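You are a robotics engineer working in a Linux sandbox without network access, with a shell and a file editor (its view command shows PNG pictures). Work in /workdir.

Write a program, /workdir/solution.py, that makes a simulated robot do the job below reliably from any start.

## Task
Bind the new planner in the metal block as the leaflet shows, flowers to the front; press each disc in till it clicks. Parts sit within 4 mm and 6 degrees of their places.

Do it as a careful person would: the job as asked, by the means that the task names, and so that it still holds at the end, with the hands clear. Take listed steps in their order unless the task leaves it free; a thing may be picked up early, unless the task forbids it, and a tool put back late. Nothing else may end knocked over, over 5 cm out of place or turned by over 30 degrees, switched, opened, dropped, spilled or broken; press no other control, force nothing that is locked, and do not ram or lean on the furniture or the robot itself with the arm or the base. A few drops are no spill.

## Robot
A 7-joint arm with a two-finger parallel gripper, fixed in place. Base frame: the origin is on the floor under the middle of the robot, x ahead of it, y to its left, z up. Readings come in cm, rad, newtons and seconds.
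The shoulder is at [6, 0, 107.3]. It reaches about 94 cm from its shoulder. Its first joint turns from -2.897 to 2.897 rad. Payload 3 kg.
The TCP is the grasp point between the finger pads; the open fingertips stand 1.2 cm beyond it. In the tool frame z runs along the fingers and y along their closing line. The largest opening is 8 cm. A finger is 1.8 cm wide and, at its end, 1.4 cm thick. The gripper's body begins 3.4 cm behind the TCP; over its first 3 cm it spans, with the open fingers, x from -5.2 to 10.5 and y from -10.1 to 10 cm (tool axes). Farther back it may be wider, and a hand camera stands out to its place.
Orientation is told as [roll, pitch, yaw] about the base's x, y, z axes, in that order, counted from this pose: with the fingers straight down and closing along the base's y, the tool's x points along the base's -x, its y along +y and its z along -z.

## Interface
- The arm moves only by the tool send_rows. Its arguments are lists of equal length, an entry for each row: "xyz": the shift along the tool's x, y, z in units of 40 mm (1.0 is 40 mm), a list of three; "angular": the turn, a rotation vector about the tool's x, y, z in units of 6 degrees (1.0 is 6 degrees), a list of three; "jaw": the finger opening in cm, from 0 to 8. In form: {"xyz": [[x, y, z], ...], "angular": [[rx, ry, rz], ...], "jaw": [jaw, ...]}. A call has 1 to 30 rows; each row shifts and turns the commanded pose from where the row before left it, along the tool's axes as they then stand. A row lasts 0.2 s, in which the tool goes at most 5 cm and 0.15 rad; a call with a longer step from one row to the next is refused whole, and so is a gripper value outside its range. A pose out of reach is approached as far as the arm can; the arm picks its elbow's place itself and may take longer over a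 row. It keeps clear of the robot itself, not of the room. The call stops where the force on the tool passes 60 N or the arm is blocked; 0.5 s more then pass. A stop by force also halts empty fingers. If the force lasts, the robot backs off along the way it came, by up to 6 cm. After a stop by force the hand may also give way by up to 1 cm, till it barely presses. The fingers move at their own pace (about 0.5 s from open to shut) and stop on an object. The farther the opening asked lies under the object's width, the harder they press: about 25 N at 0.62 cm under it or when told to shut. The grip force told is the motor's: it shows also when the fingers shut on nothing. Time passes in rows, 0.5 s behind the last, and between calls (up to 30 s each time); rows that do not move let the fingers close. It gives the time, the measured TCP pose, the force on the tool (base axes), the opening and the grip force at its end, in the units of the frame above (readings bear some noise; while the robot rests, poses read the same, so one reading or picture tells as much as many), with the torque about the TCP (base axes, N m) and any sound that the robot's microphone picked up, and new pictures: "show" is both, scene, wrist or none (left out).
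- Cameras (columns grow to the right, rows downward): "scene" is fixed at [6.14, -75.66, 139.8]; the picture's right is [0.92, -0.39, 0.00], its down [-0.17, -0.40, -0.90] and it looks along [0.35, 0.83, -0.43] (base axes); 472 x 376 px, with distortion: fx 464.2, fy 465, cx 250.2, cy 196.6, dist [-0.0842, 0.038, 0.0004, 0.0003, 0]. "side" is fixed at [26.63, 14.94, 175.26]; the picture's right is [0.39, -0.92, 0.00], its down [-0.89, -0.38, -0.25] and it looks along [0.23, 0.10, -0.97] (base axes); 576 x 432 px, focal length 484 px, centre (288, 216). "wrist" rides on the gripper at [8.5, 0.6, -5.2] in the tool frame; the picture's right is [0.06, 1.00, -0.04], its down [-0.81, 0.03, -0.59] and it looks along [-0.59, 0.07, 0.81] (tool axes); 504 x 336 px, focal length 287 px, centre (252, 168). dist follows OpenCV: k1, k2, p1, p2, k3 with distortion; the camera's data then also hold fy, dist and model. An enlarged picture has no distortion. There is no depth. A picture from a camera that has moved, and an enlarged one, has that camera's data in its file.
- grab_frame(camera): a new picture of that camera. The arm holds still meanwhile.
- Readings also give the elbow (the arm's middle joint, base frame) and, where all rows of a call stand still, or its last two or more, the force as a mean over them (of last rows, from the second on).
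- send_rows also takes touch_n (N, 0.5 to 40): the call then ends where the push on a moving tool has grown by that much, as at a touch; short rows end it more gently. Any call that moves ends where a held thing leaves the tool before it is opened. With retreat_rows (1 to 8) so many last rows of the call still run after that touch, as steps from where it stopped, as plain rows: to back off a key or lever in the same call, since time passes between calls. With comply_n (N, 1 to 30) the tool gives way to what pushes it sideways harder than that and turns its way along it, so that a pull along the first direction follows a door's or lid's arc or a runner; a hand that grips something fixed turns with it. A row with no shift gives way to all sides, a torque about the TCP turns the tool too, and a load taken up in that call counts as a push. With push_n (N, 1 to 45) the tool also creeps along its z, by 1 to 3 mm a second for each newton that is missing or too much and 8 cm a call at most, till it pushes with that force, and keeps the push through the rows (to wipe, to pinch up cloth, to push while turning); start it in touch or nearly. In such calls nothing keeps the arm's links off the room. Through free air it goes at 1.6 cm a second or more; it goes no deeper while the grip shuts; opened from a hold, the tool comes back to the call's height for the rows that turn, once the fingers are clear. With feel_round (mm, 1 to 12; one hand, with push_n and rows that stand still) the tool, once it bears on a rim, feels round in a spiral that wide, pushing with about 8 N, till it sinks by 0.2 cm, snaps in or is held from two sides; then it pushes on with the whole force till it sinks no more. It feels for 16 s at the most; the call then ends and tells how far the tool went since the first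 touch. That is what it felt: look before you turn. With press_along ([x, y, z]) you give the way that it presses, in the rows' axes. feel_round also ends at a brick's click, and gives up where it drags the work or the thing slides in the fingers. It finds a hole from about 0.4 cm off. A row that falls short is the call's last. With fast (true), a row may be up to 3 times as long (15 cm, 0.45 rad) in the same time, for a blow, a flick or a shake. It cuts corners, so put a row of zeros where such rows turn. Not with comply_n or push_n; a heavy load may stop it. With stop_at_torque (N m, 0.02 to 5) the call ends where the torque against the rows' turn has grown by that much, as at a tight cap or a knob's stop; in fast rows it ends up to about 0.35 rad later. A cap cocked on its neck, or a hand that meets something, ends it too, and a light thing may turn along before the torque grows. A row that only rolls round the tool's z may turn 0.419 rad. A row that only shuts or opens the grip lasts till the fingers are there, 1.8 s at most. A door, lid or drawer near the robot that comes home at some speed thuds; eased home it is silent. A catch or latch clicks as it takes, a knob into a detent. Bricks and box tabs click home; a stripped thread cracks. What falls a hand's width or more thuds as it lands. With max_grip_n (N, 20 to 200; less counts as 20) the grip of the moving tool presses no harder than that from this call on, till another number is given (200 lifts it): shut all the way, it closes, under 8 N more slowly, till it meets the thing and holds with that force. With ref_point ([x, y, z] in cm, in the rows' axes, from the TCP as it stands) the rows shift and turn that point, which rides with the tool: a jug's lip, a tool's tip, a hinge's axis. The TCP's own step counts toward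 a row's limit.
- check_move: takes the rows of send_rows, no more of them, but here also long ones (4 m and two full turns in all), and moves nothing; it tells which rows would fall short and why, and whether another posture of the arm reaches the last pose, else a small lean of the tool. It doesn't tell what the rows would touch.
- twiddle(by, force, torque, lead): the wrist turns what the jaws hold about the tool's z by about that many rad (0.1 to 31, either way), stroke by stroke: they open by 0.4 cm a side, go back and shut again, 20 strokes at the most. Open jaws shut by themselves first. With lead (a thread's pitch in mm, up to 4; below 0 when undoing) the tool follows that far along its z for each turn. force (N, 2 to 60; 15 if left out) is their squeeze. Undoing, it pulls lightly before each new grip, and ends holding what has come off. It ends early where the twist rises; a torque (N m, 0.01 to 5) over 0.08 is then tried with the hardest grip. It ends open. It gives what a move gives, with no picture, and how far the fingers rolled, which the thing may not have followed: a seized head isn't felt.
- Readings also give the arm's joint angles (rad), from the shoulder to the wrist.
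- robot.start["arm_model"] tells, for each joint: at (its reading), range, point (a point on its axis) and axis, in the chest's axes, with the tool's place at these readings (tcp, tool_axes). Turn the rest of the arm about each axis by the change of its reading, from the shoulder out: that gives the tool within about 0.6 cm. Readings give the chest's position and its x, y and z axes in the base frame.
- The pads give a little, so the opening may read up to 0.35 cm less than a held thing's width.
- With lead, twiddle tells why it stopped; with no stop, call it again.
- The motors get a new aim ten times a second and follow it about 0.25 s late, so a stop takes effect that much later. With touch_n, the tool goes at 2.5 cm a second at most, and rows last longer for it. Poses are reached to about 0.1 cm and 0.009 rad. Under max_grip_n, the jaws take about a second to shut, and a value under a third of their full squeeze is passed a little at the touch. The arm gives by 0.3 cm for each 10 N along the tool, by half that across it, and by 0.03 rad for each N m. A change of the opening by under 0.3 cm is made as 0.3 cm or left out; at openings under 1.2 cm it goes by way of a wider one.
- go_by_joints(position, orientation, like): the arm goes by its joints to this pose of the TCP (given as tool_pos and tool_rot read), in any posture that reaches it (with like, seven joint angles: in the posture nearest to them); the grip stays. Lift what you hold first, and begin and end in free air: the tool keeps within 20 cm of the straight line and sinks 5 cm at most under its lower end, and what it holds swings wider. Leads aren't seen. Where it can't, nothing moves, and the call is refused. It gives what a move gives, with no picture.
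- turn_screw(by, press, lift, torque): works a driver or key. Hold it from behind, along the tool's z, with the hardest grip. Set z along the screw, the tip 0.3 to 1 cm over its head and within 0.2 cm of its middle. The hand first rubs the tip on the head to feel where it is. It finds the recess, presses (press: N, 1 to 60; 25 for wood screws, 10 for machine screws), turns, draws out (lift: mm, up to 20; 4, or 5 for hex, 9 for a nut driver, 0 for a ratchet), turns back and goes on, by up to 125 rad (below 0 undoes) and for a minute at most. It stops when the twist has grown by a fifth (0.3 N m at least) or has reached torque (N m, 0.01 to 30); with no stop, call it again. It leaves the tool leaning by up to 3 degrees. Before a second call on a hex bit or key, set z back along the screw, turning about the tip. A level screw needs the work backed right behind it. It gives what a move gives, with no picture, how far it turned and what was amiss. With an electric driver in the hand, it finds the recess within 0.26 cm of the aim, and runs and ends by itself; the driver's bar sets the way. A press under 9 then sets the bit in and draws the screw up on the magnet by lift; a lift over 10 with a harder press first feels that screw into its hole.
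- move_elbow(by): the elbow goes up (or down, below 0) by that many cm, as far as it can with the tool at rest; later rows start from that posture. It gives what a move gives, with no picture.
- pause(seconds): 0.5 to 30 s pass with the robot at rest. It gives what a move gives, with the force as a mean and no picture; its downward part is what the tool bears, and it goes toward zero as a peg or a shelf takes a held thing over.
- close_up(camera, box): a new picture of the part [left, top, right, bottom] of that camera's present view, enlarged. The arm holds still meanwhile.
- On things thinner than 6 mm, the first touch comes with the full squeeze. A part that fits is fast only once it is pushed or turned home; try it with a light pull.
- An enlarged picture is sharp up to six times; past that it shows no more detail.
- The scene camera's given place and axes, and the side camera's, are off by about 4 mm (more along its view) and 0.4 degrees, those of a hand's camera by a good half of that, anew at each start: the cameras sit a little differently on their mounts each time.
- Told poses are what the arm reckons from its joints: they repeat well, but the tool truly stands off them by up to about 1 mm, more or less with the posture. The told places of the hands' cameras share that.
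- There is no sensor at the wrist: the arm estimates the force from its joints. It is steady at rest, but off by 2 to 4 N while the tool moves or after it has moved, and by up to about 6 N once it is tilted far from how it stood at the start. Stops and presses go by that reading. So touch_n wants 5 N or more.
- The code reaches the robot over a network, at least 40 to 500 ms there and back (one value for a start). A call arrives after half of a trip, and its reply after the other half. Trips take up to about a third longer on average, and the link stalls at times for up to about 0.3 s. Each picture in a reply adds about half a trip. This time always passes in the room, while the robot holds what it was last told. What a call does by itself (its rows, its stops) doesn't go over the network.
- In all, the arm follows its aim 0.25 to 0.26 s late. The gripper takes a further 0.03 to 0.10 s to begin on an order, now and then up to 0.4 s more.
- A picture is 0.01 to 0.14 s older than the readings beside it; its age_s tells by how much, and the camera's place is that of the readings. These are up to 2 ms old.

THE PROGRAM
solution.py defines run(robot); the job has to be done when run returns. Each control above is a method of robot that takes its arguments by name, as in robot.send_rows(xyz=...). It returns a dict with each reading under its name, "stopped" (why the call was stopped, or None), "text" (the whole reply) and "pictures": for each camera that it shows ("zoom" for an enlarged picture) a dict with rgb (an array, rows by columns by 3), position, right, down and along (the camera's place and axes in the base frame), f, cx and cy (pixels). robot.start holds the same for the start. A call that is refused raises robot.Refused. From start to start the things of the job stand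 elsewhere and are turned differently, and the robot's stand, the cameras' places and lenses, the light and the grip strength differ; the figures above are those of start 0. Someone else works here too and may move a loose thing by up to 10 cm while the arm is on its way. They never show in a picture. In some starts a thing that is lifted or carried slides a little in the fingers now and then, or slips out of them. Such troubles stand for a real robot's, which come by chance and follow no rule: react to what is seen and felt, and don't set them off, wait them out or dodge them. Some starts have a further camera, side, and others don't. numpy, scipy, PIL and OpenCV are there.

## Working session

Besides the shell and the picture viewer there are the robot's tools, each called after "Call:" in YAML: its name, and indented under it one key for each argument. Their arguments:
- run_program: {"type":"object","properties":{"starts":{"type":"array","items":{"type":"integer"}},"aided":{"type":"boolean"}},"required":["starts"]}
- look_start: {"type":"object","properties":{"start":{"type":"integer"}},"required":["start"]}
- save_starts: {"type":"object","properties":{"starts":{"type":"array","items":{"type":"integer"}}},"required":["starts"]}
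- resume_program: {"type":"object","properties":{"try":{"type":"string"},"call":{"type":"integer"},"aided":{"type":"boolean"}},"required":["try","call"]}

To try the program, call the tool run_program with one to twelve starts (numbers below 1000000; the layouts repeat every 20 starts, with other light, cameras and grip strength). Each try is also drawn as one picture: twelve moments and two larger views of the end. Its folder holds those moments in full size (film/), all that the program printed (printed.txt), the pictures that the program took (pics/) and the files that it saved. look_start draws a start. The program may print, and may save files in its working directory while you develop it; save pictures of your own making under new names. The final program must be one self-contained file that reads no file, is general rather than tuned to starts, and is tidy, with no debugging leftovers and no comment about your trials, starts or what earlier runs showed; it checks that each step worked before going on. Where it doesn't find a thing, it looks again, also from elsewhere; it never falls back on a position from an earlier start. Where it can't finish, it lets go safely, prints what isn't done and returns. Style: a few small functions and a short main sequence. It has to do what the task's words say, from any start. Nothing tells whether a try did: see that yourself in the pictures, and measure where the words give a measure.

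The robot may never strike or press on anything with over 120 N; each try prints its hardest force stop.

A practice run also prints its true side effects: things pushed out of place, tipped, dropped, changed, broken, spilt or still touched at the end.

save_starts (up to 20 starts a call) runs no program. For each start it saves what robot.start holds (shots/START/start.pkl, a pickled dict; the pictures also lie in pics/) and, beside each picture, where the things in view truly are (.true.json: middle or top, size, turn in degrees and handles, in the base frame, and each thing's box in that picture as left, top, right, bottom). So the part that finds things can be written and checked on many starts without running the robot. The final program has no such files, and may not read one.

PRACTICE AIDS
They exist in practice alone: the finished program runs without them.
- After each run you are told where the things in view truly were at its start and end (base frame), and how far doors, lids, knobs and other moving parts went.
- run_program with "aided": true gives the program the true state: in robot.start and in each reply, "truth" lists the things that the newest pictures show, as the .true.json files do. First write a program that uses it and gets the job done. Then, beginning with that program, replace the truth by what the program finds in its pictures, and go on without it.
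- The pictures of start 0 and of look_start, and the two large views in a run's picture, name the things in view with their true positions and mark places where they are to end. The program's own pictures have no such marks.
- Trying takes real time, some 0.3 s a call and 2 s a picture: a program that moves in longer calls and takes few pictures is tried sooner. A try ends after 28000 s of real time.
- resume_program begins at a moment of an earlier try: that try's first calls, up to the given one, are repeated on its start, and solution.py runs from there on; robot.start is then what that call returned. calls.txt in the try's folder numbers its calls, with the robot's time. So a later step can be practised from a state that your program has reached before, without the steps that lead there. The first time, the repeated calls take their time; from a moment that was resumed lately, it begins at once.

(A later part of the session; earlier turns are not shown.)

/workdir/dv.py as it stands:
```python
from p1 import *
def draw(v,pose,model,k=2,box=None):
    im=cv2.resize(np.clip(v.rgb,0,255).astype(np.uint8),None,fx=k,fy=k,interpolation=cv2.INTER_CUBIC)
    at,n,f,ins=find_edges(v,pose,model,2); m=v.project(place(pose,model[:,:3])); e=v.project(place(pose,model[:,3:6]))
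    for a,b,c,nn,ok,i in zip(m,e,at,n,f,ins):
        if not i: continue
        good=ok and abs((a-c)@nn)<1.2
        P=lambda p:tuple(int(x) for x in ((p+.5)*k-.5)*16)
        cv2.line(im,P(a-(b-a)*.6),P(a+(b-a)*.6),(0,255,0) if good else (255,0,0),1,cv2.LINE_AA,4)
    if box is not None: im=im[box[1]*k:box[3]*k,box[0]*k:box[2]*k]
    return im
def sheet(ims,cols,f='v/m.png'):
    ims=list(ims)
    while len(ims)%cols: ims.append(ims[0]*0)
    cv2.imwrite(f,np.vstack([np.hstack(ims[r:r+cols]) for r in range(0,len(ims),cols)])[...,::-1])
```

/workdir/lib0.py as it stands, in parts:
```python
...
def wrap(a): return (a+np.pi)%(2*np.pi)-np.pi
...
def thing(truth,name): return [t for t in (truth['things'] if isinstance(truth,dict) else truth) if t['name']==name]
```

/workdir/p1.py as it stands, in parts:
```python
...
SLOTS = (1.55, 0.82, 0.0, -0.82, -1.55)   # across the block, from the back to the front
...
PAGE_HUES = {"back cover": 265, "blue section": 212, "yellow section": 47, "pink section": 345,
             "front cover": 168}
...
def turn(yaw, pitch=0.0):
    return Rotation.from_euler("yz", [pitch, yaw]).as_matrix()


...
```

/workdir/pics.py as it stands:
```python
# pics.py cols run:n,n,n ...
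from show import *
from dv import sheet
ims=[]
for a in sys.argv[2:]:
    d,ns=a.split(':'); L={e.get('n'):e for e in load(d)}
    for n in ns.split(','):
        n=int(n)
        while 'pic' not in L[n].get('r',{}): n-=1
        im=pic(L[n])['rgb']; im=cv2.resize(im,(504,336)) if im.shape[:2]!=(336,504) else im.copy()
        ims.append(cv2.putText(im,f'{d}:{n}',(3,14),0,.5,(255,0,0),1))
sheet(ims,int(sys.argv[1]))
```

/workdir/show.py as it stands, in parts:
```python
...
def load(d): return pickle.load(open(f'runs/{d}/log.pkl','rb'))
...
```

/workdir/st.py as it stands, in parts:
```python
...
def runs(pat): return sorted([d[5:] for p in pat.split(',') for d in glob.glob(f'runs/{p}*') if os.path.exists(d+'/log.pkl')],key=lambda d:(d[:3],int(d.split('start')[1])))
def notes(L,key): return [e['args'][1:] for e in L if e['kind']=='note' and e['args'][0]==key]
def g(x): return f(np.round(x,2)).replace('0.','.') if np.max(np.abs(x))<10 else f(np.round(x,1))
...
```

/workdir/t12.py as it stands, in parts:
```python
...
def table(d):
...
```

```bash
cd /workdir && cat t12.py st.py sh.sh show.py res.py ev.py; ls runs | tail -12; python3 t12.py 017
```

```text
# per disc: truth offsets in hand / over the notch / final, and when the snap was heard
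from st import *
from lib0 import thing
from scipy.spatial.transform import Rotation as Rot
def table(d):
    L=load(d); blk=notes(L,'block')[-1]; b=blk[1].copy(); b[3]+=np.pi*(blk[3][1]<blk[3][-1]); rows=[]; tb=None
    for e in L:
        if e['kind']=='note' and e['args'][0]=='DISC': rows.append(dict(notch=e['args'][2],pics=[],heard=[],F=0,run=d,s=b[5]))
        if e['kind']=='send_rows':
            r=e['r']; jaw=e['kw']['jaw'][-1]
            if rows:
                rows[-1]['F']=max(rows[-1]['F'],r['contact_force'][2])
                if r.get('heard'): rows[-1]['heard'].append((e['n'],r['heard']))
        if e['kind']=='grab_frame':
            T=e['r']['truth']; tb=(thing(T,'binding block') or [tb])[0]
            if rows and thing(T,'binding disc') and jaw<1.2:
                c=np.array(min(thing(T,'binding disc'),key=lambda t:np.linalg.norm(np.subtract(t['centre'],r['tool_pos'])))['centre'])
                home=np.r_[tb['centre'][:2],tb['foot_top_z'][1]]+turn(b[3])@[rows[-1]['notch'],0,8.9]*b[5]
                rows[-1]['pics'].append((e['n'],(c-r['tool_pos'])@Rot.from_euler('xyz',r['tool_rot']).as_matrix(),(c-home)@turn(b[3]),r['width'],r['grasp_force'],e,r))
    return rows
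if __name__=='__main__':
  for d in runs(sys.argv[1]):
    print(d)
    for r in table(d):
        P=r['pics']
        if len(P)>=3: print(' ',P[-3][0],'hand',g(P[-3][1]),g(P[-2][1]),'w',P[-2][3],round(P[-2][4]),'over',g(P[-2][2][:2]),'end',g(P[-1][2]),'F',round(r['F']),*[f'{n}:{h}' for n,h in r['heard']])
from show import *
import glob,os
def runs(pat): return sorted([d[5:] for p in pat.split(',') for d in glob.glob(f'runs/{p}*') if os.path.exists(d+'/log.pkl')],key=lambda d:(d[:3],int(d.split('start')[1])))
def notes(L,key): return [e['args'][1:] for e in L if e['kind']=='note' and e['args'][0]==key]
def g(x): return f(np.round(x,2)).replace('0.','.') if np.max(np.abs(x))<10 else f(np.round(x,1))
from dv import *
def walk(d,key):
    """yields (n, view, last send_rows reply, note args, block, truth) at each note `key`"""
    L=load(d); b=notes(L,'block')[-1]; block=b[1].copy(); block[3]+=np.pi*(b[3][1]<b[3][-1]); w=notes(L,'white'); w=w[-1][0] if w else 1.
    for e in L:
        if e['kind']=='send_rows': r=e['r']
        if e['kind']=='grab_frame': p=e
        if e['kind']=='note' and e['args'][0]==key: yield p['n'],View(pic(p),b[2].copy(),w),r,e['args'][1:],block,p['r'].get('truth')
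#!/bin/sh
python3 show.py "$@" | cut -c1-${W:-170} | sed -E 's/([ [-])0\./\1./g'
import sys,pickle,numpy as np,cv2
np.set_printoptions(precision=3,suppress=True,linewidth=200)
STD=('t','tool_pos','tool_rot','contact_force','moment','width','grasp_force','joint angles','elbow',"joints allow a turn about the tool's z of",'chest position','chest axes')
def load(d): return pickle.load(open(f'runs/{d}/log.pkl','rb'))
def pic(e): p=dict(e['r']['pic']); p['rgb']=cv2.imdecode(p['rgb'],1); return p
def f(a):
    if isinstance(a,(float,np.floating)): return f'{a:.3f}'.rstrip('0')
    if isinstance(a,np.ndarray) and a.ndim==0: return f(float(a))
    if isinstance(a,(np.ndarray,list,tuple)): return '['+' '.join(f(x) for x in a)+']'
    if isinstance(a,dict): return '{'+' '.join(f'{k}:{f(v)}' for k,v in a.items())+'}'
    return str(a)
def extra(r): return [l for l in r['text'].split('\n') if l.split(':')[0] not in STD and 'as a mean' not in l and 'mean' not in l.split(':')[0]]
if __name__=='__main__':
    L=load(sys.argv[1]); lo,hi=(int(sys.argv[2]),int(sys.argv[3])) if len(sys.argv)>3 else (0,9999); full=len(sys.argv)>4; n=0
    for e in L:
        n=e.get('n',n)
        if not lo<=n<=hi: continue
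        if e['kind']=='note': print(n,*map(f,e['args']))
        elif e['kind']=='send_rows':
            r=e['r']
            if full or r['stopped'] or extra(r): print(n,'  >',r['t'],r['tool_pos'],r['tool_rot'],'F',r['contact_force'],'w',r['width'],extra(r))
        elif full and 'r' in e: print(n,'  ',e['kind'])
# judge runs from the last truth
from st import *
from lib0 import thing
def judge(T):
    b=thing(T,'binding block')
    if not b: return 'no block'
    b=b[0]; return b
for d in runs(sys.argv[1]):
    L=load(d); B=notes(L,'block'); txt=open(f'runs/{d}/printed.txt').read().strip().replace('\n',' / ')[-260:]
    Ts=[e['r']['truth'] for e in L if e.get('r',{}).get('truth')]
    last=[e for e in L if e['kind']=='send_rows'][-1]; stops=[l for l in extra(last['r']) if 'stops' in l or 'hardest' in l]
    o=f"{d} t{last['r']['t']:.0f}"
    if Ts:
        T=Ts[-1]; b=thing(T,'binding block')[0]; blk=B[-1][1]; s=blk[5]; yaw=blk[3]+np.pi*(abs(wrap(blk[3]-np.radians(b['yaw'])))>1.5)
        c=np.r_[b['centre'][:2],b['foot_top_z'][1]]; loc=lambda t:(np.array(t['centre'])-c)@turn(yaw)
        pe=[np.linalg.norm(loc(thing(T,n)[0])-s*np.array([0,y,8-page_size(n)[2]/2])) if thing(T,n) else 99 for n,y in zip(PAGE_HUES,SLOTS)]
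        D=[loc(t) for t in thing(T,'binding disc')] or [np.ones(3)*99]
        de=[min(np.linalg.norm(x-s*np.array([n,0,8.9])) for x in D) for n in NOTCHES]
        fl=thing(T,'front cover') and abs(wrap(thing(T,'front cover')[0]['yaw']-b['yaw'],360))<6
        o+=f" {'OK ' if max(pe+de)<.38 and fl else 'BAD'} p{g(max(pe))} d{g(max(de))}"
    P=notes(L,'press'); o+=' F'+','.join(f"{a[2][2]:.0f}{'' if a[0] else '!'}" for a in P if a[2][2]>5 or not a[0])
    m=lambda k,i=0:g(min([a[i] for a in notes(L,k)],default=0))
    o+=f" blk{m('block')} chk{m('check block')}/{g(max([np.abs(a[1]).max() for a in notes(L,'check block')],default=0))} face{m('edge')} edge{m('edge',1)} seat{m('seated',1)}/{g(max([np.linalg.norm(a[2]) for a in notes(L,'seated')],default=0))} hold{m('holder')} pre{m('pre disc')} roll{m('rolled')}"
    V=np.array([a[0] for a in notes(L,'vivid')]); J=np.array([e['r']['joint angles'] for e in L if e['kind']=='send_rows'])
    if len(V): o+=f" viv{g(V[V<2.25].max(initial=0))}/{g(V[V>2.25].min(initial=9))}"
    o+=f" j3 {g(abs(J[:,2]).max())} u{sum(e['kind']=='go_by_joints' for e in L)}"+''.join(f' SUNK{g(a[0])}' for a in notes(L,'sunk') if a[0]<a[1]-.3)
    o+=''.join(f" SHORT@{e['n']}" for e in L if e['kind']=='send_rows' and 'out of reach' in e['r']['text'])[:40]
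    print(o,*stops,txt)
# events per run: in-hand offsets by truth, slips, moves
from show import *
import glob,os
from scipy.spatial.transform import Rotation as Rot
for d in sorted(glob.glob(f'runs/{sys.argv[1]}*'),key=lambda d:(d[5:8],int(d.split('start')[1]))):
    if not os.path.exists(d+'/log.pkl'): continue
    L=load(d[5:]); o=d[5:]+':'; last=None; cur=None; ref=None; pos={}
    for e in L:
        if e['kind']=='note' and e['args'][0] in('PAGE','DISC'): cur=e['args'][1]; ref=None; o+=' |'+cur[:2]
        if e['kind']=='send_rows':
            last=e['r']; jaw=e['kw']['jaw'][-1]
            if jaw>0: ref=None; t0=last['t']; z0=last['tool_pos'][2]
            if 'left the tool' in last['text']: o+=f" LEFT@{e['n']}(t+{last['t']-t0:.1f} z+{last['tool_pos'][2]-z0:.0f})"
        if e['kind']=='grab_frame' and e['r'].get('truth'):
            T=e['r']['truth']
            for t in T:
                if t['name'] in('binding block','page rack','disc rack','leaflet'):
                    if t['name'] in pos and np.linalg.norm(np.subtract(t['centre'],pos[t['name']]))>.8: o+=f" MOVE@{e['n']} {t['name'][:6]}{f(np.subtract(t['centre'],pos[t['name']])[:2])}"
                    pos[t['name']]=t['centre']
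            if cur and jaw==0 and last['width']>.15:
                name=cur if ' ' in cur else 'binding disc'; c=[t for t in T if t['name']==name]
                if not c: continue
                t=min(c,key=lambda t:np.linalg.norm(np.subtract(t['centre'],last['tool_pos'])))
                rel=np.subtract(t['centre'],last['tool_pos'])@Rot.from_euler('xyz',last['tool_rot']).as_matrix()
                if ref is None: ref=rel
                elif np.abs(rel-ref).max()>.17: o+=f" slide@{e['n']}{f((rel-ref)[[0,2]].round(1))}"+(f"t{t['tilt']}" if ' ' in cur else ''); ref=rel
    print(o, open(d+'/printed.txt').read()[-200:])
016_start133
016_start134
016_start136
016_start139
017_start129
017_start132
017_start133
017_start136
017_start143
017_start146
017_start157
017_start158
017_start129
  255 hand [.03 -.12 -1.63] [-. -.07 -1.74] w 0.35 56 over [-.03 .07] end [-.05 -.07 -.03] F 1 260:snap
  288 hand [.03 -.03 -1.74] [.07 -.09 -1.73] w 0.35 56 over [-.06 -.02] end [-.06 -.02 -.03] F 2 292:snap
  320 hand [.09 . -1.93] [.02 -.07 -1.8] w 0.35 56 over [-.08 .04] end [-.08 .04 -.03] F 2 325:snap
  353 hand [.1 -.11 -1.59] [.16 -.1 -1.71] w 0.35 56 over [-.11 -.05] end [-.09 .09 -.03] F 2 359:snap
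  388 hand [-.03 -.04 -1.63] [-.05 . -1.73] w 0.35 56 over [.03 .08] end [-.04 .02 -.03] F 10 396:snap
  426 hand [.07 -.05 -1.71] [.08 -.03 -1.73] w 0.35 56 over [. .] end [. . -.03] F 12 434:snap
  470 hand [-.06 -.06 -1.84] [-.04 -.11 -1.83] w 0.35 56 over [-.08 .13] end [-.02 .06 -.03] F 10 477:snap
017_start132
  230 hand [-.01 -.01 -1.76] [. .02 -1.69] w 0.34 41 over [.01 .01] end [.01 .01 -.01] F 2 235:snap
  263 hand [. -.02 -1.71] [.02 .07 -1.76] w 0.34 41 over [-.07 -.01] end [-.07 -.01 -.01] F 16 272:snap
  302 hand [.03 .01 -1.75] [.05 -.01 -1.67] w 0.34 41 over [.01 .09] end [.07 .01 -.01] F 1 306:snap
  335 hand [-.11 .02 -1.7] [-.06 .01 -1.7] w 0.34 41 over [-.01 -.01] end [-.01 -.01 -.01] F 10 342:snap
  373 hand [.12 .03 -1.74] [.09 .06 -1.76] w 0.34 41 over [-.06 .04] end [-.06 .04 -.01] F 11 382:snap
  412 hand [-.09 .01 -1.72] [-.1 .07 -1.73] w 0.34 40 over [-.02 -.14] end [.06 -.08 -.01] F 1 417:snap
  445 hand [-.14 .02 -1.69] [-.06 -.01 -1.74] w 0.34 41 over [.06 -.04] end [.06 -.04 -.01] F 1 451:snap
017_start133
  267 hand [.02 .02 -1.43] [-.01 -.04 -1.44] w 0.33 37 over [-.09 -.] end [-.02 -.13 -.05] F 1 272:snap
  301 hand [.05 -.01 -1.52] [.03 -. -1.51] w 0.33 37 over [-.02 .03] end [-.02 .03 -.05] F 1 305:snap
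  334 hand [-.04 .07 -1.54] [-.11 -.03 -1.49] w 0.33 37 over [-.05 .09] end [-.07 -. -.05] F 14 343:snap
  373 hand [-.01 -.01 -1.44] [.03 -.06 -1.44] w 0.33 37 over [-.13 -.04] end [-.03 -.07 -.05] F 9 383:snap
  413 hand [.04 -.05 -1.48] [.02 .03 -1.53] w 0.33 37 over [-.04 .06] end [-.07 -.03 -.05] F 10 419:snap
  450 hand [.04 -. -1.61] [.01 -.1 -1.55] w 0.33 37 over [-.1 .03] end [. . -.05] F 16 459:snap
  494 hand [-.02 -. -1.49] [-.01 . -1.57] w 0.33 37 over [-.05 -.04] end [-.03 .06 -.05] F 1 498:snap
017_start136
  243 hand [-.09 .04 -1.72] [.11 .2 -6.87] w 0.0 16 over [-.22 -.3] end [-.22 -.3 -.12] F 51
017_start143
  244 hand [-.01 -.01 -1.6] [-.28 .18 -6.73] w 0.0 35 over [.19 -.3] end [.19 -.3 -.05] F 49
017_start146
  252 hand [.04 .03 -1.71] [.07 .02 -1.62] w 0.36 41 over [.08 .09] end [-.02 .06 .04] F 1 257:snap
  285 hand [.14 .05 -1.62] [.05 .03 -1.66] w 0.36 41 over [.04 .1] end [.04 .1 .04] F 1 291:snap
  320 hand [.24 .03 -1.7] [.11 -.02 -1.67] w 0.36 41 over [-. .12] end [.03 .02 .04] F 1 324:snap
  352 hand [-.16 -.01 -1.68] [-.13 -.02 -1.58] w 0.36 42 over [.03 .26] end [.08 .07 .04] F 1 357:snap
  393 hand [.05 -.02 -1.64] [-.02 .02 -1.69] w 0.36 41 over [.08 .21] end [.04 -.01 .04] F 1 398:snap
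  427 hand [.03 -.02 -1.63] [-.06 .02 -1.64] w 0.36 41 over [.07 .12] end [.1 .03 .04] F 1 431:snap
  460 hand [. -.04 -1.59] [.07 -.03 -1.63] w 0.36 41 over [.03 .14] end [.06 .04 .04] F 0 469:snap
017_start157
  269 hand [. -.04 -1.9] [.03 .15 -7.04] w 0.0 39 over [.01 .22] end [.01 .22 -.02] F 49
017_start158
  284 hand [.11 . -2.04] [.01 -.03 -1.99] w 0.36 58 over [-.09 -.02] end [-.01 .05 .08] F 2 288:snap
  318 hand [.08 -.03 -1.94] [.13 -.02 -1.93] w 0.36 58 over [-.1 .11] end [-.03 .04 .08] F 2 330:snap
  381 hand [.15 -.01 -1.98] [.09 -.01 -2.03] w 0.36 58 over [-.11 .1] end [-.04 .03 .08] F 1 385:snap
  414 hand [-.01 -.05 -2.02] [-.03 -.02 -2.05] w 0.36 58 over [-.13 -.05] end [-.13 .09 .08] F 2 419:snap
  452 hand [-.02 .03 -2.02] [-. .01 -1.99] w 0.36 58 over [-.13 .01] end [-.13 .01 .08] F 2 456:snap
  484 hand [.06 .03 -1.95] [-.01 . -1.88] w 0.36 58 over [-.14 .] end [-.14 . .08] F 2 489:snap
  525 hand [.03 .02 -1.96] [.01 -.06 -1.98] w 0.36 58 over [-.01 -.01] end [-.08 .06 .08] F 2 533:snap
```

```bash
cd /workdir && W=150 ./sh.sh 017_start157 262 330 full
```

```text
262   > 370.3 [31.45, 47.01, 103.87] [.005, .0, .974] F [1.0, .3, -.9] w .36 []
263   > 373.0 [19.53, 51.18, 103.91] [.0, .004, 2.238] F [-.2, .0, .0] w .36 []
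264    grab_frame
264 check block 1. [. -.107 .] -.001
265   > 374.2 [11.6, 51.19, 103.89] [.0, .004, 2.236] F [1.0, -.7, .5] w .36 []
266   > 375.4 [11.69, 51.35, 93.85] [-.005, -.005, 2.243] F [1.0, -.3, .6] w .36 []
267   > 376.3 [11.7, 51.36, 93.81] [.002, -.009, 2.234] F [.9, .2, -.3] w .36 []
268   > 377.1 [11.69, 51.26, 93.8] [.002, -.011, 2.234] F [.8, .5, -1.0] w .36 []
268 settled [.034 .009 .009] .003
269    grab_frame
270   > 382.7 [11.56, 51.34, 90.76] [-.003, .005, 2.239] F [.8, -.2, -.2] w .36 ["stopped in row 24: the force on the tool changed by as much as
271   > 383.5 [11.63, 51.27, 90.76] [-.003, .005, 2.239] F [.3, -.6, 4.7] w .36 []
272   > 384.4 [11.62, 51.36, 90.74] [-.005, .004, 2.239] F [-.2, -1.2, 8.2] w .36 []
273   > 385.2 [11.66, 51.38, 90.73] [-.005, .002, 2.239] F [-1.2, -1.8, 12.1] w .36 []
274   > 386.0 [11.66, 51.38, 90.73] [-.009, .0, 2.239] F [-.1, -.9, 16.4] w .36 []
275   > 386.9 [11.65, 51.38, 90.72] [-.012, -.004, 2.239] F [-.1, .1, 20.1] w .36 []
276   > 387.7 [11.63, 51.36, 90.71] [-.014, -.005, 2.239] F [.0, .8, 23.8] w .36 []
277   > 388.5 [11.65, 51.31, 90.71] [-.015, -.009, 2.24] F [-1.3, 1.2, 28.4] w .36 []
278   > 389.4 [11.62, 51.33, 90.7] [-.017, -.009, 2.24] F [-.5, 1.0, 31.3] w .36 []
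279   > 390.2 [11.62, 51.34, 90.69] [-.015, -.009, 2.24] F [-2.0, .6, 34.2] w .36 []
280   > 391.0 [11.63, 51.32, 90.69] [-.019, -.012, 2.241] F [-2.0, 1.3, 37.5] w .36 []
281   > 391.9 [11.64, 51.35, 90.7] [-.019, -.012, 2.241] F [-2.4, .6, 41.7] w .36 []
282   > 392.7 [11.63, 51.35, 90.69] [-.021, -.014, 2.241] F [-2.7, 1.3, 45.4] w .36 []
283   > 393.5 [11.62, 51.35, 90.69] [-.025, -.016, 2.241] F [-2.7, 1.8, 48.6] w .36 []
283 press False [-.01 .106 -.118] [-2.7 1.8 48.6]
284   > 394.3 [11.71, 50.89, 90.7] [-.014, -.005, 2.239] F [-1.1, 1.5, 20.6] w .36 []
285   > 395.2 [11.64, 50.95, 90.72] [-.009, .004, 2.239] F [.7, .0, 10.0] w .36 []
286   > 396.0 [11.62, 51.08, 90.72] [-.004, .005, 2.239] F [-.6, -1.3, 4.1] w .36 []
287   > 397.0 [11.6, 51.08, 91.15] [.004, .0, 2.239] F [-.1, -.6, .7] w .36 []
288   > 399.1 [11.52, 51.37, 90.77] [.004, .0, 2.239] F [-.3, -.8, 1.7] w .36 ["stopped in row 7: the force on the tool changed by as much as was
289   > 399.9 [11.52, 51.37, 90.76] [.004, -.002, 2.239] F [-1.2, -2.1, 6.8] w .36 []
290   > 400.7 [11.54, 51.42, 90.76] [.004, -.002, 2.241] F [-2.4, -2.8, 8.5] w .36 []
291   > 401.6 [11.53, 51.55, 90.77] [.002, -.005, 2.241] F [-2.2, -2.6, 14.3] w .36 []
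292   > 402.4 [11.56, 51.51, 90.77] [.0, -.005, 2.241] F [-2.1, -2.5, 16.1] w .36 []
293   > 403.2 [11.53, 51.54, 90.76] [-.002, -.007, 2.239] F [-1.6, -2.1, 19.8] w .36 []
294   > 404.1 [11.51, 51.54, 90.76] [-.005, -.01, 2.239] F [-1.2, -1.7, 23.8] w .36 []
295   > 404.9 [11.55, 51.49, 90.75] [-.005, -.012, 2.241] F [-1.7, -1.8, 28.0] w .36 []
296   > 405.7 [11.53, 51.5, 90.75] [-.007, -.014, 2.24] F [-1.2, -1.6, 31.7] w .36 []
297   > 406.6 [11.53, 51.48, 90.74] [-.011, -.016, 2.24] F [-1.0, -1.1, 35.8] w .36 []
298   > 407.4 [11.51, 51.5, 90.74] [-.011, -.017, 2.241] F [-1.6, -1.4, 39.7] w .36 []
299   > 408.2 [11.56, 51.45, 90.74] [-.011, -.019, 2.241] F [-2.3, -2.2, 43.9] w .36 []
300   > 409.0 [11.52, 51.47, 90.74] [-.014, -.021, 2.241] F [-1.7, -1.8, 47.9] w .36 []
300 press False [-.006 .062 -.069] [-1.7 -1.8 47.9]
301   > 409.9 [11.67, 51.17, 90.75] [-.009, -.011, 2.239] F [1.5, 1.4, 20.3] w .36 []
302   > 410.7 [11.53, 51.17, 90.76] [-.003, -.002, 2.237] F [1.8, .2, 9.2] w .36 []
303   > 411.5 [11.47, 51.26, 90.75] [.004, .0, 2.239] F [.0, -1.1, 3.1] w .36 []
304   > 412.6 [11.36, 51.28, 91.22] [.004, .0, 2.239] F [.2, .1, -.1] w .36 []
305   > 414.9 [11.67, 51.19, 90.74] [-.009, .0, 2.239] F [.4, -.4, .6] w .36 ["stopped in row 8: the force on the tool changed by as much as was
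306   > 415.7 [11.66, 51.21, 90.74] [-.009, -.002, 2.239] F [-.1, -1.6, 4.5] w .36 []
307   > 416.5 [11.71, 51.15, 90.73] [-.008, -.003, 2.239] F [-1.4, -1.8, 8.3] w .36 []
308   > 417.3 [11.72, 51.15, 90.73] [-.008, -.005, 2.241] F [-2.1, -2.7, 12.6] w .36 []
309   > 418.2 [11.72, 51.19, 90.72] [-.01, -.007, 2.241] F [-2.2, -3.2, 16.8] w .36 []
310   > 419.0 [11.8, 51.21, 90.71] [-.012, -.009, 2.239] F [-2.5, -2.9, 20.8] w .36 []
311   > 419.8 [11.81, 51.18, 90.71] [-.014, -.011, 2.241] F [-2.5, -2.8, 24.4] w .36 []
312   > 420.7 [11.8, 51.17, 90.7] [-.017, -.012, 2.241] F [-1.6, -2.5, 28.1] w .36 []
313   > 421.5 [11.78, 51.18, 90.7] [-.019, -.014, 2.239] F [-.9, -2.4, 31.7] w .36 []
314   > 422.3 [11.78, 51.17, 90.69] [-.023, -.016, 2.239] F [-.6, -2.2, 35.9] w .36 []
315   > 423.2 [11.78, 51.17, 90.69] [-.023, -.016, 2.241] F [-.7, -3.2, 40.0] w .36 []
316   > 424.0 [11.79, 51.12, 90.69] [-.024, -.017, 2.239] F [-.6, -2.4, 43.3] w .36 []
317   > 424.8 [11.78, 51.13, 90.69] [-.028, -.018, 2.239] F [.9, -3.4, 47.4] w .36 []
317 press False [.027 .052 -.118] [.9 -3.4 47.4]
318   > 425.6 [11.78, 50.9, 90.7] [-.021, -.012, 2.239] F [.8, 3.0, 16.6] w .36 []
319   > 426.5 [11.73, 50.89, 90.7] [-.014, -.004, 2.239] F [-.2, -.2, 8.5] w .36 []
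320   > 427.3 [11.71, 50.93, 90.72] [-.011, -.002, 2.239] F [-.9, -.6, 3.0] w .36 []
321   > 428.3 [11.73, 50.82, 91.06] [.002, -.002, 2.229] F [.3, .3, -1.2] w .36 []
322   > 429.6 [11.73, 50.82, 91.06] [.002, -.002, 2.231] F [.3, .3, -1.2] w .9 []
323   > 430.8 [11.67, 51.29, 93.49] [.002, -.002, 2.239] F [.7, -1.6, -1.1] w .9 []
324   > 432.0 [11.68, 51.29, 93.48] [.002, -.002, 2.239] F [.7, -1.5, -1.0] w .0 []
324 settled [-.009 .021 -.044] -.002
325   > 435.0 [11.66, 51.39, 92.26] [-.004, .005, 2.239] F [1.7, -1.5, 1.2] w .0 ["stopped in row 11: the force on the tool changed by as much as w
326   > 435.8 [11.65, 51.25, 92.25] [-.005, .003, 2.239] F [1.9, -1.5, 4.7] w .0 []
327   > 436.6 [11.68, 51.32, 92.26] [-.007, .004, 2.239] F [1.6, -2.4, 8.9] w .0 []
328   > 437.5 [11.67, 51.27, 92.23] [-.007, .002, 2.239] F [2.0, -2.3, 12.5] w .0 []
329   > 438.3 [11.64, 51.3, 92.22] [-.009, .002, 2.239] F [1.7, -2.4, 16.9] w .0 []
330   > 439.1 [11.7, 51.34, 92.2] [-.01, .0, 2.239] F [1.7, -2.9, 21.1] w .0 []
```

```bash
cd /workdir && cat > t14.py <<'E'
from st import *
from lib0 import thing
for d in runs(sys.argv[1]):
    L=load(d); blk=notes(L,'block')[-1]; b=blk[1].copy(); b[3]+=np.pi*(blk[3][1]<blk[3][-1]); last=None
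    print(d,g(b))
    for e in L:
        if e['kind']=='note' and e['args'][0] in('PAGE','DISC','check block','press','rolled'): print('   ',*map(f,e['args']))
        if e['kind']=='grab_frame':
            t=thing(e['r']['truth'],'binding block')
            if t:
                t=t[0]; cur=np.r_[(np.r_[t['centre'][:2],t['foot_top_z'][1]]-b[:3])@turn(b[3]),wrap(t['yaw']-np.degrees(b[3]),180)]
                if last is None or abs(cur-last).max()>.01: print(e['n'],'block',g(cur))
                last=cur
    T=[e['r']['truth'] for e in L if e.get('r',{}).get('truth')][-1]
    for t in T:
        if 'cover' in t['name'] or 'section' in t['name'] or ('disc' in t['name'] and t['centre'][2]>80): print(t['name'],g((np.array(t['centre'])-b[:3])@turn(b[3])),t['yaw'],t.get('tilt'))
E
python3 t14.py 017_start157,017_start143,017_start136
```

```text
017_start136 [33.9 42.4 78.9 1.6 0. 1.]
3 block [-. . .04 .03]
    PAGE back cover
    check block 1. [-0.039 0.009 0.] -0.001
    PAGE blue section
    check block 1. [-0.002 -0.021 0.] -0.002
    PAGE yellow section
    check block 1. [0.014 0.002 0.] -0.002
    PAGE pink section
    check block 1. [-0.002 -0.028 0.] -0.002
    PAGE front cover
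    check block 0.853 [0.061 -0.033 0.] -0.003
    DISC gold -7.62
    rolled 0.643 0.084 [47.855 32.894 76.65 5.547 0. 0.969]
    check block 1. [0.029 -0.016 0.] 0.
    press False [0.064 0.069 -0.187] [3.1 -1.3 48.7]
    press False [0.058 0.057 -0.177] [-0.7 -3.4 49.4]
    press False [0.023 0.052 -0.178] [-6.1 -5.8 50.2]
    press False [-0.024 0.034 -0.389] [-6.3 -3.8 51.3]
314 block [-.1 .2 .04 -.97]
front cover [-.2 -1.3 1.74] 89.0 0
pink section [-.1 -.7 2.14] 89.0 2
yellow section [-.1 .3 2.14] -91.0 1
blue section [-.1 1. 2.14] -90.0 0
back cover [-.01 1.8 1.74] -91.0 1
binding disc [-7.7 -.1 8.54] -90.0 7
017_start143 [30. 75. 78.4 3. 0. 1.]
3 block [-.07 .03 .07 .15]
    PAGE back cover
    check block 1. [-0.047 -0.044 0.] 0.001
    PAGE blue section
    check block 1. [-0.03 -0.012 0.] 0.
    PAGE yellow section
    check block 1. [-0.001 -0.027 0.] 0.
    PAGE pink section
    check block 1. [-0.011 -0.003 0.] 0.
    PAGE front cover
    check block 1. [0.053 -0.041 0.] 0.001
    DISC gold -7.62
    rolled 0.786 -0.068 [35.632 52.792 76.153 -0.063 0. 0.972]
    check block 1. [0.023 0.014 0.] 0.
    press False [0.003 0.046 -0.131] [-1. 10.6 47.7]
    press False [0.027 0.058 -0.131] [0.4 10.3 48.7]
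    press False [0.026 0.052 -0.161] [-1.2 -2.8 48.2]
    press False [0.031 -0.026 -0.092] [-4.6 -3.5 47.4]
348 block [-.09 .23 .07 -.85]
front cover [-.09 -1.38 1.77] 172.0 1
pink section [-.07 -.77 2.17] -8.0 2
yellow section [-. .34 2.17] -8.0 2
blue section [.02 .95 2.17] 172.0 0
back cover [.03 1.66 1.77] -8.0 0
binding disc [-7.31 -.07 8.67] 171.0 6
017_start157 [17.7 56. 80. 0.7 0. 1.]
2 block [.08 . -.18 -.18]
    PAGE back cover
    check block 1. [-0.176 0.022 0.] 0.001
    PAGE blue section
    check block 1. [-0.166 -0.024 0.] 0.002
    PAGE yellow section
    check block 1. [-0.241 -0.018 0.] 0.001
    PAGE pink section
    check block 1. [-0.172 -0.031 0.] 0.001
    PAGE front cover
    check block 1. [0.09 -0.007 0.] 0.001
    DISC gold -7.62
    rolled 0.857 -0.107 [31.586 46.892 77.646 5.688 0. 1.014]
    check block 1. [0. -0.107 0.] -0.001
    press False [-0.01 0.106 -0.118] [-2.7 1.8 48.6]
    press False [-0.006 0.062 -0.069] [-1.7 -1.8 47.9]
    press False [0.027 0.052 -0.118] [0.9 -3.4 47.4]
    press False [0.036 0.057 -0.305] [4.8 -6.6 47.9]
342 block [-.23 -.39 -.18 1.82]
front cover [-.17 -2.09 1.72] 40.0 2
pink section [-.27 -1.25 2.02] 40.0 0
yellow section [-.21 -.53 2.02] -140.0 2
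blue section [-.2 .61 2.02] -140.0 2
back cover [-.21 1.25 1.72] -140.0 2
binding disc [-7.94 -.17 8.82] 38.0 3
```

```bash
cd /workdir && cat > t15.py <<'E'
from t12 import *
for d in runs(sys.argv[1]):
    L=load(d); blk=notes(L,'block')[-1]; b=blk[1].copy(); b[3]+=np.pi*(blk[3][1]<blk[3][-1])
    rows=table(d)
    if not rows: continue
    r=rows[0]; P=[p for p in r['pics'] if abs(p[2][:2]).max()<1]
    if not P: continue
    p=P[0]; T=p[5]['r']['truth']; tb=thing(T,'binding block')[0]; c=np.r_[tb['centre'][:2],tb['foot_top_z'][1]]
    print(d,'s',g(b[5]),'over',g(p[2]),'hand',g(p[1]),'grip',round(p[4]),'F',round(r['F']),r['heard'])
    print('    ',*[ (g(((np.array(thing(T,n)[0]['centre'])-c)@turn(b[3])-[0,y*b[5],0])[:2])+f"t{thing(T,n)[0]['tilt']}" if thing(T,n) else '-') for n,y in zip(PAGE_HUES,SLOTS)])
E
python3 t15.py 016,017; python3 pics.py 3 017_start157:269,342,344 017_start143:244,348,350 017_start136:243,314,316
```

```text
016_start120 s 1. over [.07 -.03 2.99] hand [.04 -.05 -1.77] grip 36 F 20 [(249, 'snap')]
     [-.02 -.08]t0 [-.03 -.02]t0 [. .]t0 [-.06 .06]t0 [-.02 -.01]t0
016_start124 s .99 over [-. -.04 3.03] hand [.03 .07 -1.57] grip 50 F 3 [(243, 'snap')]
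     [-.04 -.05]t0 [.05 -.05]t0 [-.04 -.09]t0 [-. -.09]t0 [-.05 -.13]t1
016_start127 s .94 over [.03 .08 2.84] hand [.04 .02 -1.6] grip 60 F 2 [(264, 'snap')]
     [-.02 .04]t0 [-.11 .03]t0 [. .]t0 [-.03 -.01]t0 [.04 .1]t0
016_start128 s .97 over [-.01 .04 2.84] hand [-.02 .02 -1.58] grip 27 F 2 [(242, 'snap')]
     [.02 -.09]t1 [-.13 .05]t0 [. .]t0 [-.08 .02]t0 [-.09 -.12]t1
016_start129 s 1.01 over [-.02 .21 2.88] hand [-.13 -.03 -1.61] grip 56 F 49 []
     [-.02 -.07]t0 [-.11 -.03]t0 [-.08 -.06]t0 [-.11 -.01]t0 [-.06 .01]t0
016_start130 s 1.04 over [.07 -.28 3.] hand [-.17 -.01 -1.85] grip 61 F 1 [(255, 'snap')]
     [.09 -.02]t0 [-.1 -.04]t0 [. .]t0 [-.11 -.04]t0 [.01 .01]t1
016_start131 s 1.02 over [-.06 -.17 2.86] hand [-.16 -.06 -1.79] grip 40 F 2 [(256, 'snap')]
     [.08 -.02]t0 [-.1 .02]t0 [-.07 .07]t0 [-.04 -.01]t0 [-.07 .16]t1
016_start133 s .93 over [-.1 .03 2.86] hand [.04 -.05 -1.49] grip 37 F 50 []
     [-.11 .05]t1 [-.1 -.]t0 [-.1 .03]t0 [. .03]t0 [-.09 .01]t0
016_start134 s .99 over [.04 . 3.] hand [-. .05 -1.62] grip 26 F 3 [(244, 'snap')]
     [.08 .03]t0 [.04 -.03]t0 [. .]t0 [.03 -.04]t0 [.06 -.02]t0
016_start136 s .97 over [-.02 -.02 2.98] hand [-.05 . -1.5] grip 23 F 14 [(244, 'snap')]
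     [-. -.]t0 [-. .01]t0 [. .]t0 [. -.01]t0 [. .]t0
016_start139 s .99 over [.06 .01 2.9] hand [-.03 -.01 -1.68] grip 42 F 1 [(230, 'snap')]
     [.04 -.01]t0 [.02 -.05]t0 [. .]t0 [-.06 -.04]t0 [.05 -.03]t0
017_start129 s 1.01 over [-.03 .07 3.07] hand [-. -.07 -1.74] grip 56 F 1 [(260, 'snap')]
     [-.08 .01]t0 [-.11 -.03]t0 [-.08 -.06]t0 [-.03 .05]t0 [-.06 .01]t0
017_start132 s .96 over [.01 .01 2.99] hand [. .02 -1.69] grip 41 F 2 [(235, 'snap')]
     [-.09 -.04]t0 [-.04 -.06]t0 [. .]t0 [-.04 .]t0 [-.07 -.08]t1
017_start133 s .93 over [-.09 -. 3.05] hand [-.01 -.04 -1.44] grip 37 F 1 [(272, 'snap')]
     [-.04 -.08]t0 [-.01 -.03]t0 [-.1 .03]t0 [-.09 .06]t0 [-.08 .01]t0
017_start136 s .97 over [-.02 -.1 2.98] hand [-.09 .04 -1.72] grip 23 F 51 []
     [.1 -.]t0 [-. .01]t0 [.1 .]t0 [. .09]t0 [. .]t0
017_start143 s .97 over [.07 -.11 3.05] hand [-.01 -.01 -1.6] grip 51 F 49 []
     [.01 .01]t0 [-. .01]t0 [. .]t0 [. -.01]t0 [.1 -.09]t1
017_start146 s .97 over [.08 .09 3.04] hand [.07 .02 -1.62] grip 41 F 1 [(257, 'snap')]
     [.08 -.02]t0 [.06 .05]t0 [.07 .12]t0 [.01 .07]t0 [.12 .08]t0
017_start157 s 1.01 over [-.04 -. 3.08] hand [. -.04 -1.9] grip 51 F 49 []
     [-.12 .05]t1 [-.02 -.05]t0 [-.06 -.08]t0 [.02 .05]t0 [.04 .01]t0
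017_start158 s 1.05 over [-.09 -.02 2.98] hand [.01 -.03 -1.99] grip 58 F 2 [(288, 'snap')]
     [-.05 .]t0 [.01 -.01]t0 [-.14 .]t0 [-.01 .01]t0 [-.09 .14]t1
```

View /workdir/v/m.png

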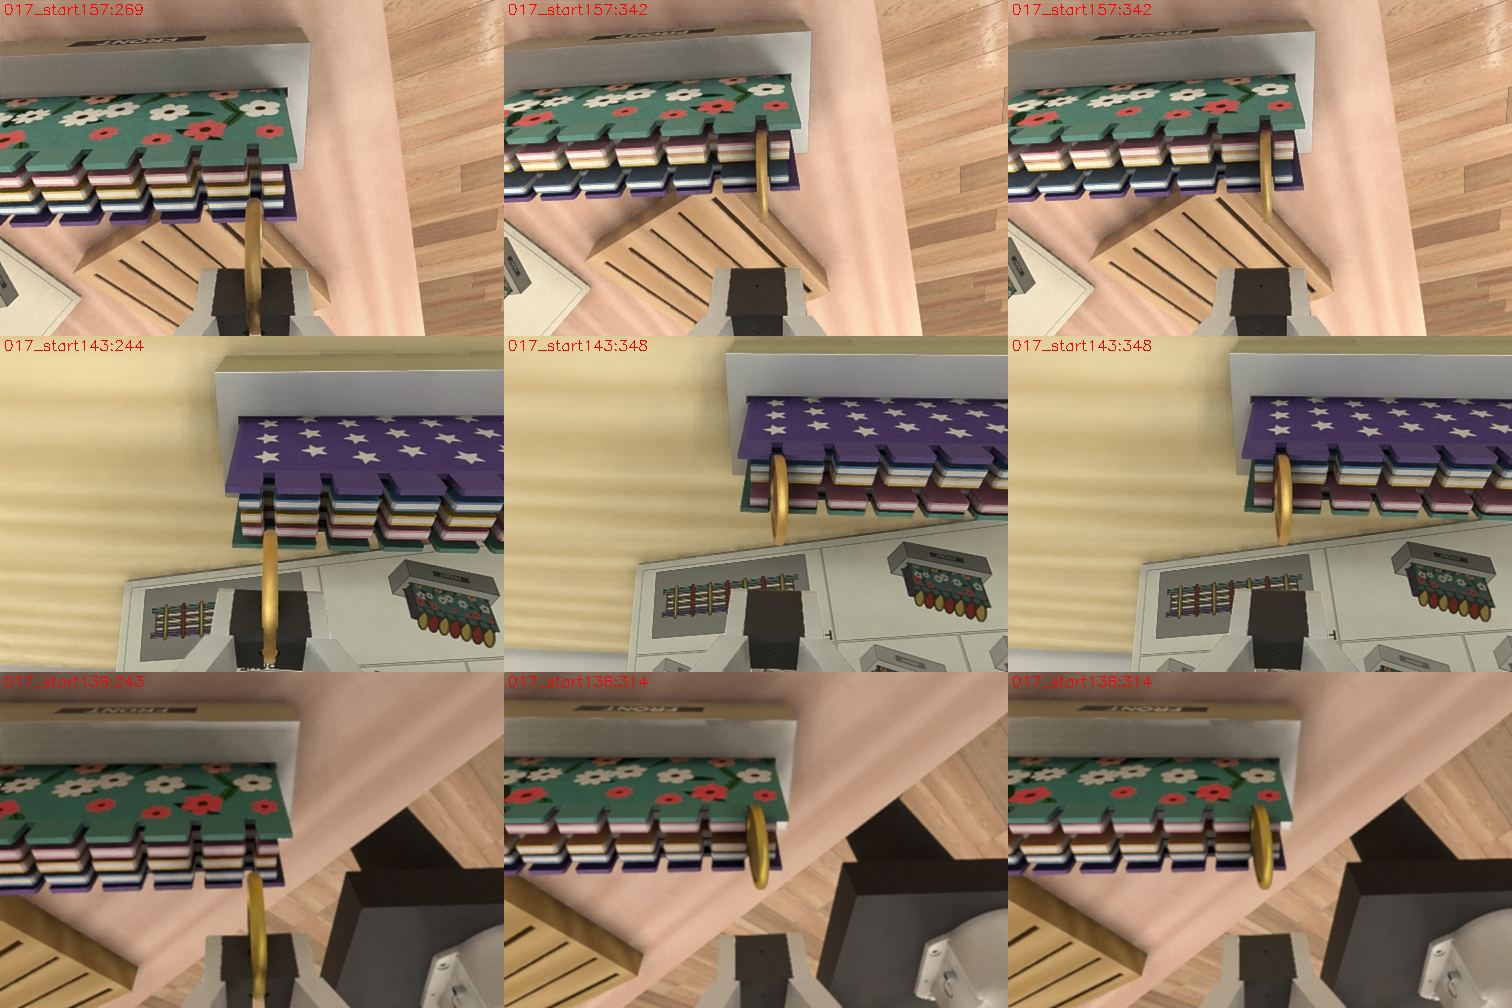

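```bash
cd /workdir && cat > t16.py <<'E'
# trace of every press: disc centre relative to true home (block axes), tilt, force
from t12 import *
ks=[int(k) for k in sys.argv[2].split(',')]
for d in runs(sys.argv[1]):
    L=load(d); blk=notes(L,'block')[-1]; b=blk[1].copy(); b[3]+=np.pi*(blk[3][1]<blk[3][-1]); B=turn(b[3])
    for k,r in enumerate(table(d)):
        if k not in ks: continue
        P=[p for p in r['pics'] if abs(p[2][:2]).max()<1]
        if not P: continue
        p=P[0]; r0=p[6]; R0=Rot.from_euler('xyz',r0['tool_rot']).as_matrix(); c0=np.array(r0['tool_pos'])+R0@p[1]; o=''
        for e in L:
            if e['kind']=='send_rows' and p[0]<e['n']<=p[0]+int(sys.argv[3]):
                q=e['r']; R=Rot.from_euler('xyz',q['tool_rot']).as_matrix(); c=(np.array(q['tool_pos'])+R@p[1]-c0)@B+p[2]
                o+=f" {g(c)}{q['contact_force'][2]:.0f}{'T' if q['stopped'] else ''}"
                if q.get('heard'): o+=' SNAP'; break
        print(d[:3],d[9:],k,o)
E
python3 t16.py 016,017 0 5; python3 t16.py 017 1,2,3 5
```

```text
016 120 0  [.08 .04 .41]1T [.04 -.05 .32]1 [.02 -.05 .1]2 [.01 .1 -.01]2 [. .1 -.01]2
016 124 0  [-.05 -.09 .08]3T SNAP
016 127 0  [.08 -.01 .01]2T SNAP
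016 128 0  [-.1 .01 .01]2T SNAP
016 129 0  [-.04 .35 -.08]-0T [-.04 .2 -.07]3 [-.04 .23 -.08]5 [-.04 .25 -.09]7 [-.04 .23 -.1]10
016 130 0  [.12 -.22 .01]1T SNAP
016 131 0  [-.07 -.17 -.04]2T SNAP
016 133 0  [-.08 -.11 -.09]1T [-.09 -.03 -.08]3 [-.07 -.01 -.09]5 [-.07 -.06 -.1]8 [-.07 -.05 -.1]9
016 134 0  [.08 -. -.01]3T SNAP
016 136 0  [.06 -.15 -.06]-1T [-.04 -.03 -.06]3 [-.03 -.12 -.08]6 [. -.1 -.08]10 [-.01 -.06 -.07]14 SNAP
016 139 0  [.06 .01 -.03]1T SNAP
017 129 0  [-.09 .07 -.04]1T SNAP
017 132 0  [.04 .06 .04]1T SNAP
017 133 0  [-.08 -.11 .02]0T SNAP
017 136 0  [.03 -.19 -.16]2T [-.01 -.09 -.15]4 [-.01 -.04 -.16]9 [.03 -.18 -.19]12 [.02 -.14 -.21]16
017 143 0  [.06 -.27 -.04]-1T [.04 -.04 -.03]2 [.05 -.08 -.04]6 [.05 -.08 -.05]8 [.05 -.13 -.05]11
017 146 0  [.03 .07 .06]1T SNAP
017 157 0  [-.08 .11 .04]-0T [-.07 .01 .04]5 [-.02 .09 .02]8 [.03 .09 .01]12 [.03 .09 .01]16
017 158 0  [-.01 -.07 .03]2T SNAP
017 129 1  [-.09 .06 -.01]2T SNAP
017 129 2  [-.09 .05 -.01]2T SNAP
017 129 3  [-.13 .02 -.1]0T SNAP
017 132 1  [.01 -.04 -.04]1T [-.01 .01 -.04]4 [-.03 .06 -.02]8 [-. -.01 -.04]12 [.02 -.01 -.04]16 SNAP
017 132 2  [.09 .05 .03]0T SNAP
017 132 3  [.06 -.01 .]-0T [-.04 -.02 .]3 [.06 -.05 .]7 [.01 -.05 -.01]10 SNAP
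017 133 1  [-.04 -.11 -.03]1T SNAP
017 133 2  [-.07 .06 .]2T [-.07 .05 .]5 [-.05 .09 -.01]8 [-.06 .06 -.01]11 [-.07 .04 -.01]14 SNAP
017 133 3  [-.12 -.13 .02]1T [-.11 -.04 .02]3 [-.11 -.13 .02]6 [-.09 -.09 .04]9 SNAP
017 146 1  [.07 .08 -.]1T SNAP
017 146 2  [-.02 .04 -.02]1T SNAP
017 146 3  [.07 .18 .05]1T SNAP
017 158 1  [-.05 .06 .07]2T SNAP
017 158 2  [-.07 .03 .01]1T SNAP
017 158 3  [-.1 -.02 -.01]2T SNAP
```

```bash
cd /workdir && cat > t17.py <<'E'
# pages and discs in the true block frame at each picture during the disc phase (only changes)
from t12 import *
for d in runs(sys.argv[1]):
    L=load(d); blk=notes(L,'block')[-1]; b=blk[1].copy(); b[3]+=np.pi*(blk[3][1]<blk[3][-1]); on=False; last={}
    print(d)
    for e in L:
        if e['kind']=='note' and e['args'][0]=='DISC': on=True
        if e['kind']=='grab_frame' and on:
            T=e['r']['truth']; o=''
            for n in PAGE_HUES:
                t=thing(T,n)
                if t:
                    cur=(tuple(t[0]['centre']),t[0]['tilt'],t[0]['yaw'],tuple(t[0]['size']))
                    if last.get(n)!=cur: o+=f" {n[:2]}{g((np.array(cur[0])-b[:3])@turn(b[3]))}t{cur[1]}"
                    last[n]=cur
            if o: print('  ',e['n'],o)
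E
python3 t17.py 017_start129,017_start132,017_start133,017_start146,017_start158,016_start129,016_start133,016_start130; python3 - <<'E'
from t12 import *
L=load('017_start129'); T=[e['r']['truth'] for e in L if e.get('r',{}).get('truth')][-1]
for t in T[:9]: print(t)
E
```

```text
016_start129
   229  ba[-.04 1.41 1.88]t0 bl[-.13 .71 2.28]t0 ye[-.09 -.15 2.28]t0 pi[-.12 -.93 2.28]t0 fr[-.07 -1.65 1.88]t0
   315  ba[-.1 1.49 1.88]t0 bl[-.11 .85 2.28]t2 ye[-.03 -.23 2.28]t2
016_start130
   230  ba[.01 1.66 1.82]t0 bl[-.19 .87 2.22]t0 ye[-.08 .06 2.22]t0 pi[-.19 -.84 2.22]t0 fr[-.07 -1.56 1.82]t1
   259  bl[-.09 .86 2.22]t0 ye[.02 .04 2.22]t0 pi[-.09 -.85 2.22]t0
   285  bl[.01 .85 2.22]t0 pi[.01 -.86 2.22]t0 fr[-.07 -1.56 1.82]t0
   342  ba[.01 1.66 1.82]t1 ye[. -.05 2.22]t0
   397  fr[.03 -1.57 1.82]t0
016_start133
   229  ba[-.08 1.48 1.73]t1 bl[-.07 .75 2.13]t0 ye[-.07 .02 2.13]t0 pi[.03 -.73 2.13]t0 fr[-.06 -1.43 1.73]t0
   315  ba[-.05 1.58 1.73]t0 bl[-.04 .85 2.13]t0 ye[-.01 .22 2.13]t2 pi[.03 -.73 2.13]t2 fr[-.03 -1.34 1.73]t1
017_start129
   233  ba[-.1 1.49 1.86]t0 bl[-.13 .71 2.26]t0 ye[-.1 -.15 2.26]t0 pi[-.05 -.87 2.26]t0 fr[-.08 -1.65 1.86]t0
   264  ba[-.18 1.43 1.86]t0 ye[-.16 -.07 2.26]t0 pi[-.13 -.93 2.26]t0 fr[-.09 -1.79 1.86]t1
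   296  ye[-.1 -.15 2.26]t0
   329  ye[-.16 -.07 2.26]t0
   440  ba[-.1 1.49 1.86]t0 ye[-.02 -.09 2.26]t0
   482  ba[-.04 1.41 1.86]t0 bl[.01 .69 2.26]t0 pi[-.05 -.87 2.26]t0 fr[-.01 -1.73 1.86]t1
017_start132
   208  ba[-.12 1.45 1.65]t0 bl[-.07 .73 1.95]t0 ye[-.03 .01 1.95]t0 pi[-.07 -.77 1.95]t0 fr[-.1 -1.55 1.65]t1
   239  ba[-.04 1.51 1.65]t0 bl[.01 .79 1.95]t0 fr[-.04 -1.63 1.65]t1
   278  ba[-.12 1.45 1.65]t0 bl[-.07 .73 1.95]t0 ye[-.17 .03 1.95]t0 fr[-.1 -1.55 1.65]t1
   310  ba[-.04 1.51 1.65]t0 ye[-.03 .01 1.95]t0
   348  fr[-.04 -1.63 1.65]t1
   387  bl[.01 .79 1.95]t0
   421  ye[.03 -.07 1.95]t0
017_start133
   240  ba[-.01 1.35 1.72]t0 bl[.02 .72 2.12]t0 ye[-.07 .02 2.12]t0 pi[-.06 -.71 2.12]t0 fr[-.05 -1.44 1.72]t0
   276  ye[.03 -.01 2.12]t1
   309  ye[.03 -.01 2.12]t0
   349  pi[.04 -.74 2.12]t0
017_start146
   231  ba[.03 1.33 1.73]t0 bl[.01 .69 2.13]t0 ye[.02 -.03 2.13]t0 pi[-.04 -.89 2.13]t0 fr[.07 -1.59 1.73]t0
   261  ba[-. 1.42 1.73]t1 ye[-.08 -.06 2.13]t0 fr[. -1.71 1.73]t1
   295  ye[.02 -.03 2.13]t0
   328  ye[-.05 -.16 2.13]t0
   361  ye[.05 -.13 2.13]t0
   473  ye[.02 -.03 2.13]t0
017_start158
   263  ba[.06 1.65 1.84]t0 bl[.12 .87 2.24]t0 ye[-.03 .03 2.24]t0 pi[.09 -.82 2.24]t0 fr[.01 -1.46 1.84]t1
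   292  ye[.11 .03 2.24]t0 fr[.01 -1.6 1.84]t0
   334  bl[-.02 .88 2.24]t0 ye[.04 .1 2.24]t0 pi[.02 -.89 2.24]t0
   423  ba[-.01 1.73 1.84]t1 ye[-.03 .03 2.24]t0
   460  ye[.04 .1 2.24]t0
   493  ye[-.03 .03 2.24]t0
   537  ye[.04 .1 2.24]t0
{'name': 'binding block', 'centre': [70.9, 35.0, 75.6], 'size': [22.2, 9.1, 5.1], 'yaw': -127.0, 'tilt': 0, 'foot_top_z': [73.0, 78.1]}
{'name': 'front cover', 'centre': [69.6, 36.0, 79.9], 'size': [19.2, 0.3, 12.5], 'yaw': -127.0, 'tilt': 1, 'foot_top_z': [73.6, 86.2]}
{'name': 'pink section', 'centre': [70.3, 35.5, 80.3], 'size': [18.0, 0.5, 11.8], 'yaw': 53.0, 'tilt': 0, 'foot_top_z': [74.3, 86.2]}
{'name': 'yellow section', 'centre': [70.9, 35.0, 80.3], 'size': [18.0, 0.5, 11.8], 'yaw': 53.0, 'tilt': 0, 'foot_top_z': [74.3, 86.2]}
{'name': 'blue section', 'centre': [71.5, 34.5, 80.3], 'size': [18.0, 0.5, 11.8], 'yaw': 53.0, 'tilt': 0, 'foot_top_z': [74.3, 86.2]}
{'name': 'back cover', 'centre': [72.1, 34.1, 79.9], 'size': [19.2, 0.3, 12.5], 'yaw': -127.0, 'tilt': 0, 'foot_top_z': [73.6, 86.2]}
{'name': 'binding disc', 'centre': [75.6, 41.1, 87.1], 'size': [0.4, 4.4, 4.4], 'yaw': 53.0, 'tilt': 3, 'foot_top_z': [84.8, 89.4]}
{'name': 'binding disc', 'centre': [70.9, 35.0, 87.1], 'size': [0.4, 4.4, 4.4], 'yaw': 52.0, 'tilt': 3, 'foot_top_z': [84.7, 89.4]}
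{'name': 'binding disc', 'centre': [72.5, 37.0, 87.1], 'size': [0.4, 4.4, 4.4], 'yaw': 53.0, 'tilt': 3, 'foot_top_z': [84.8, 89.4]}
```

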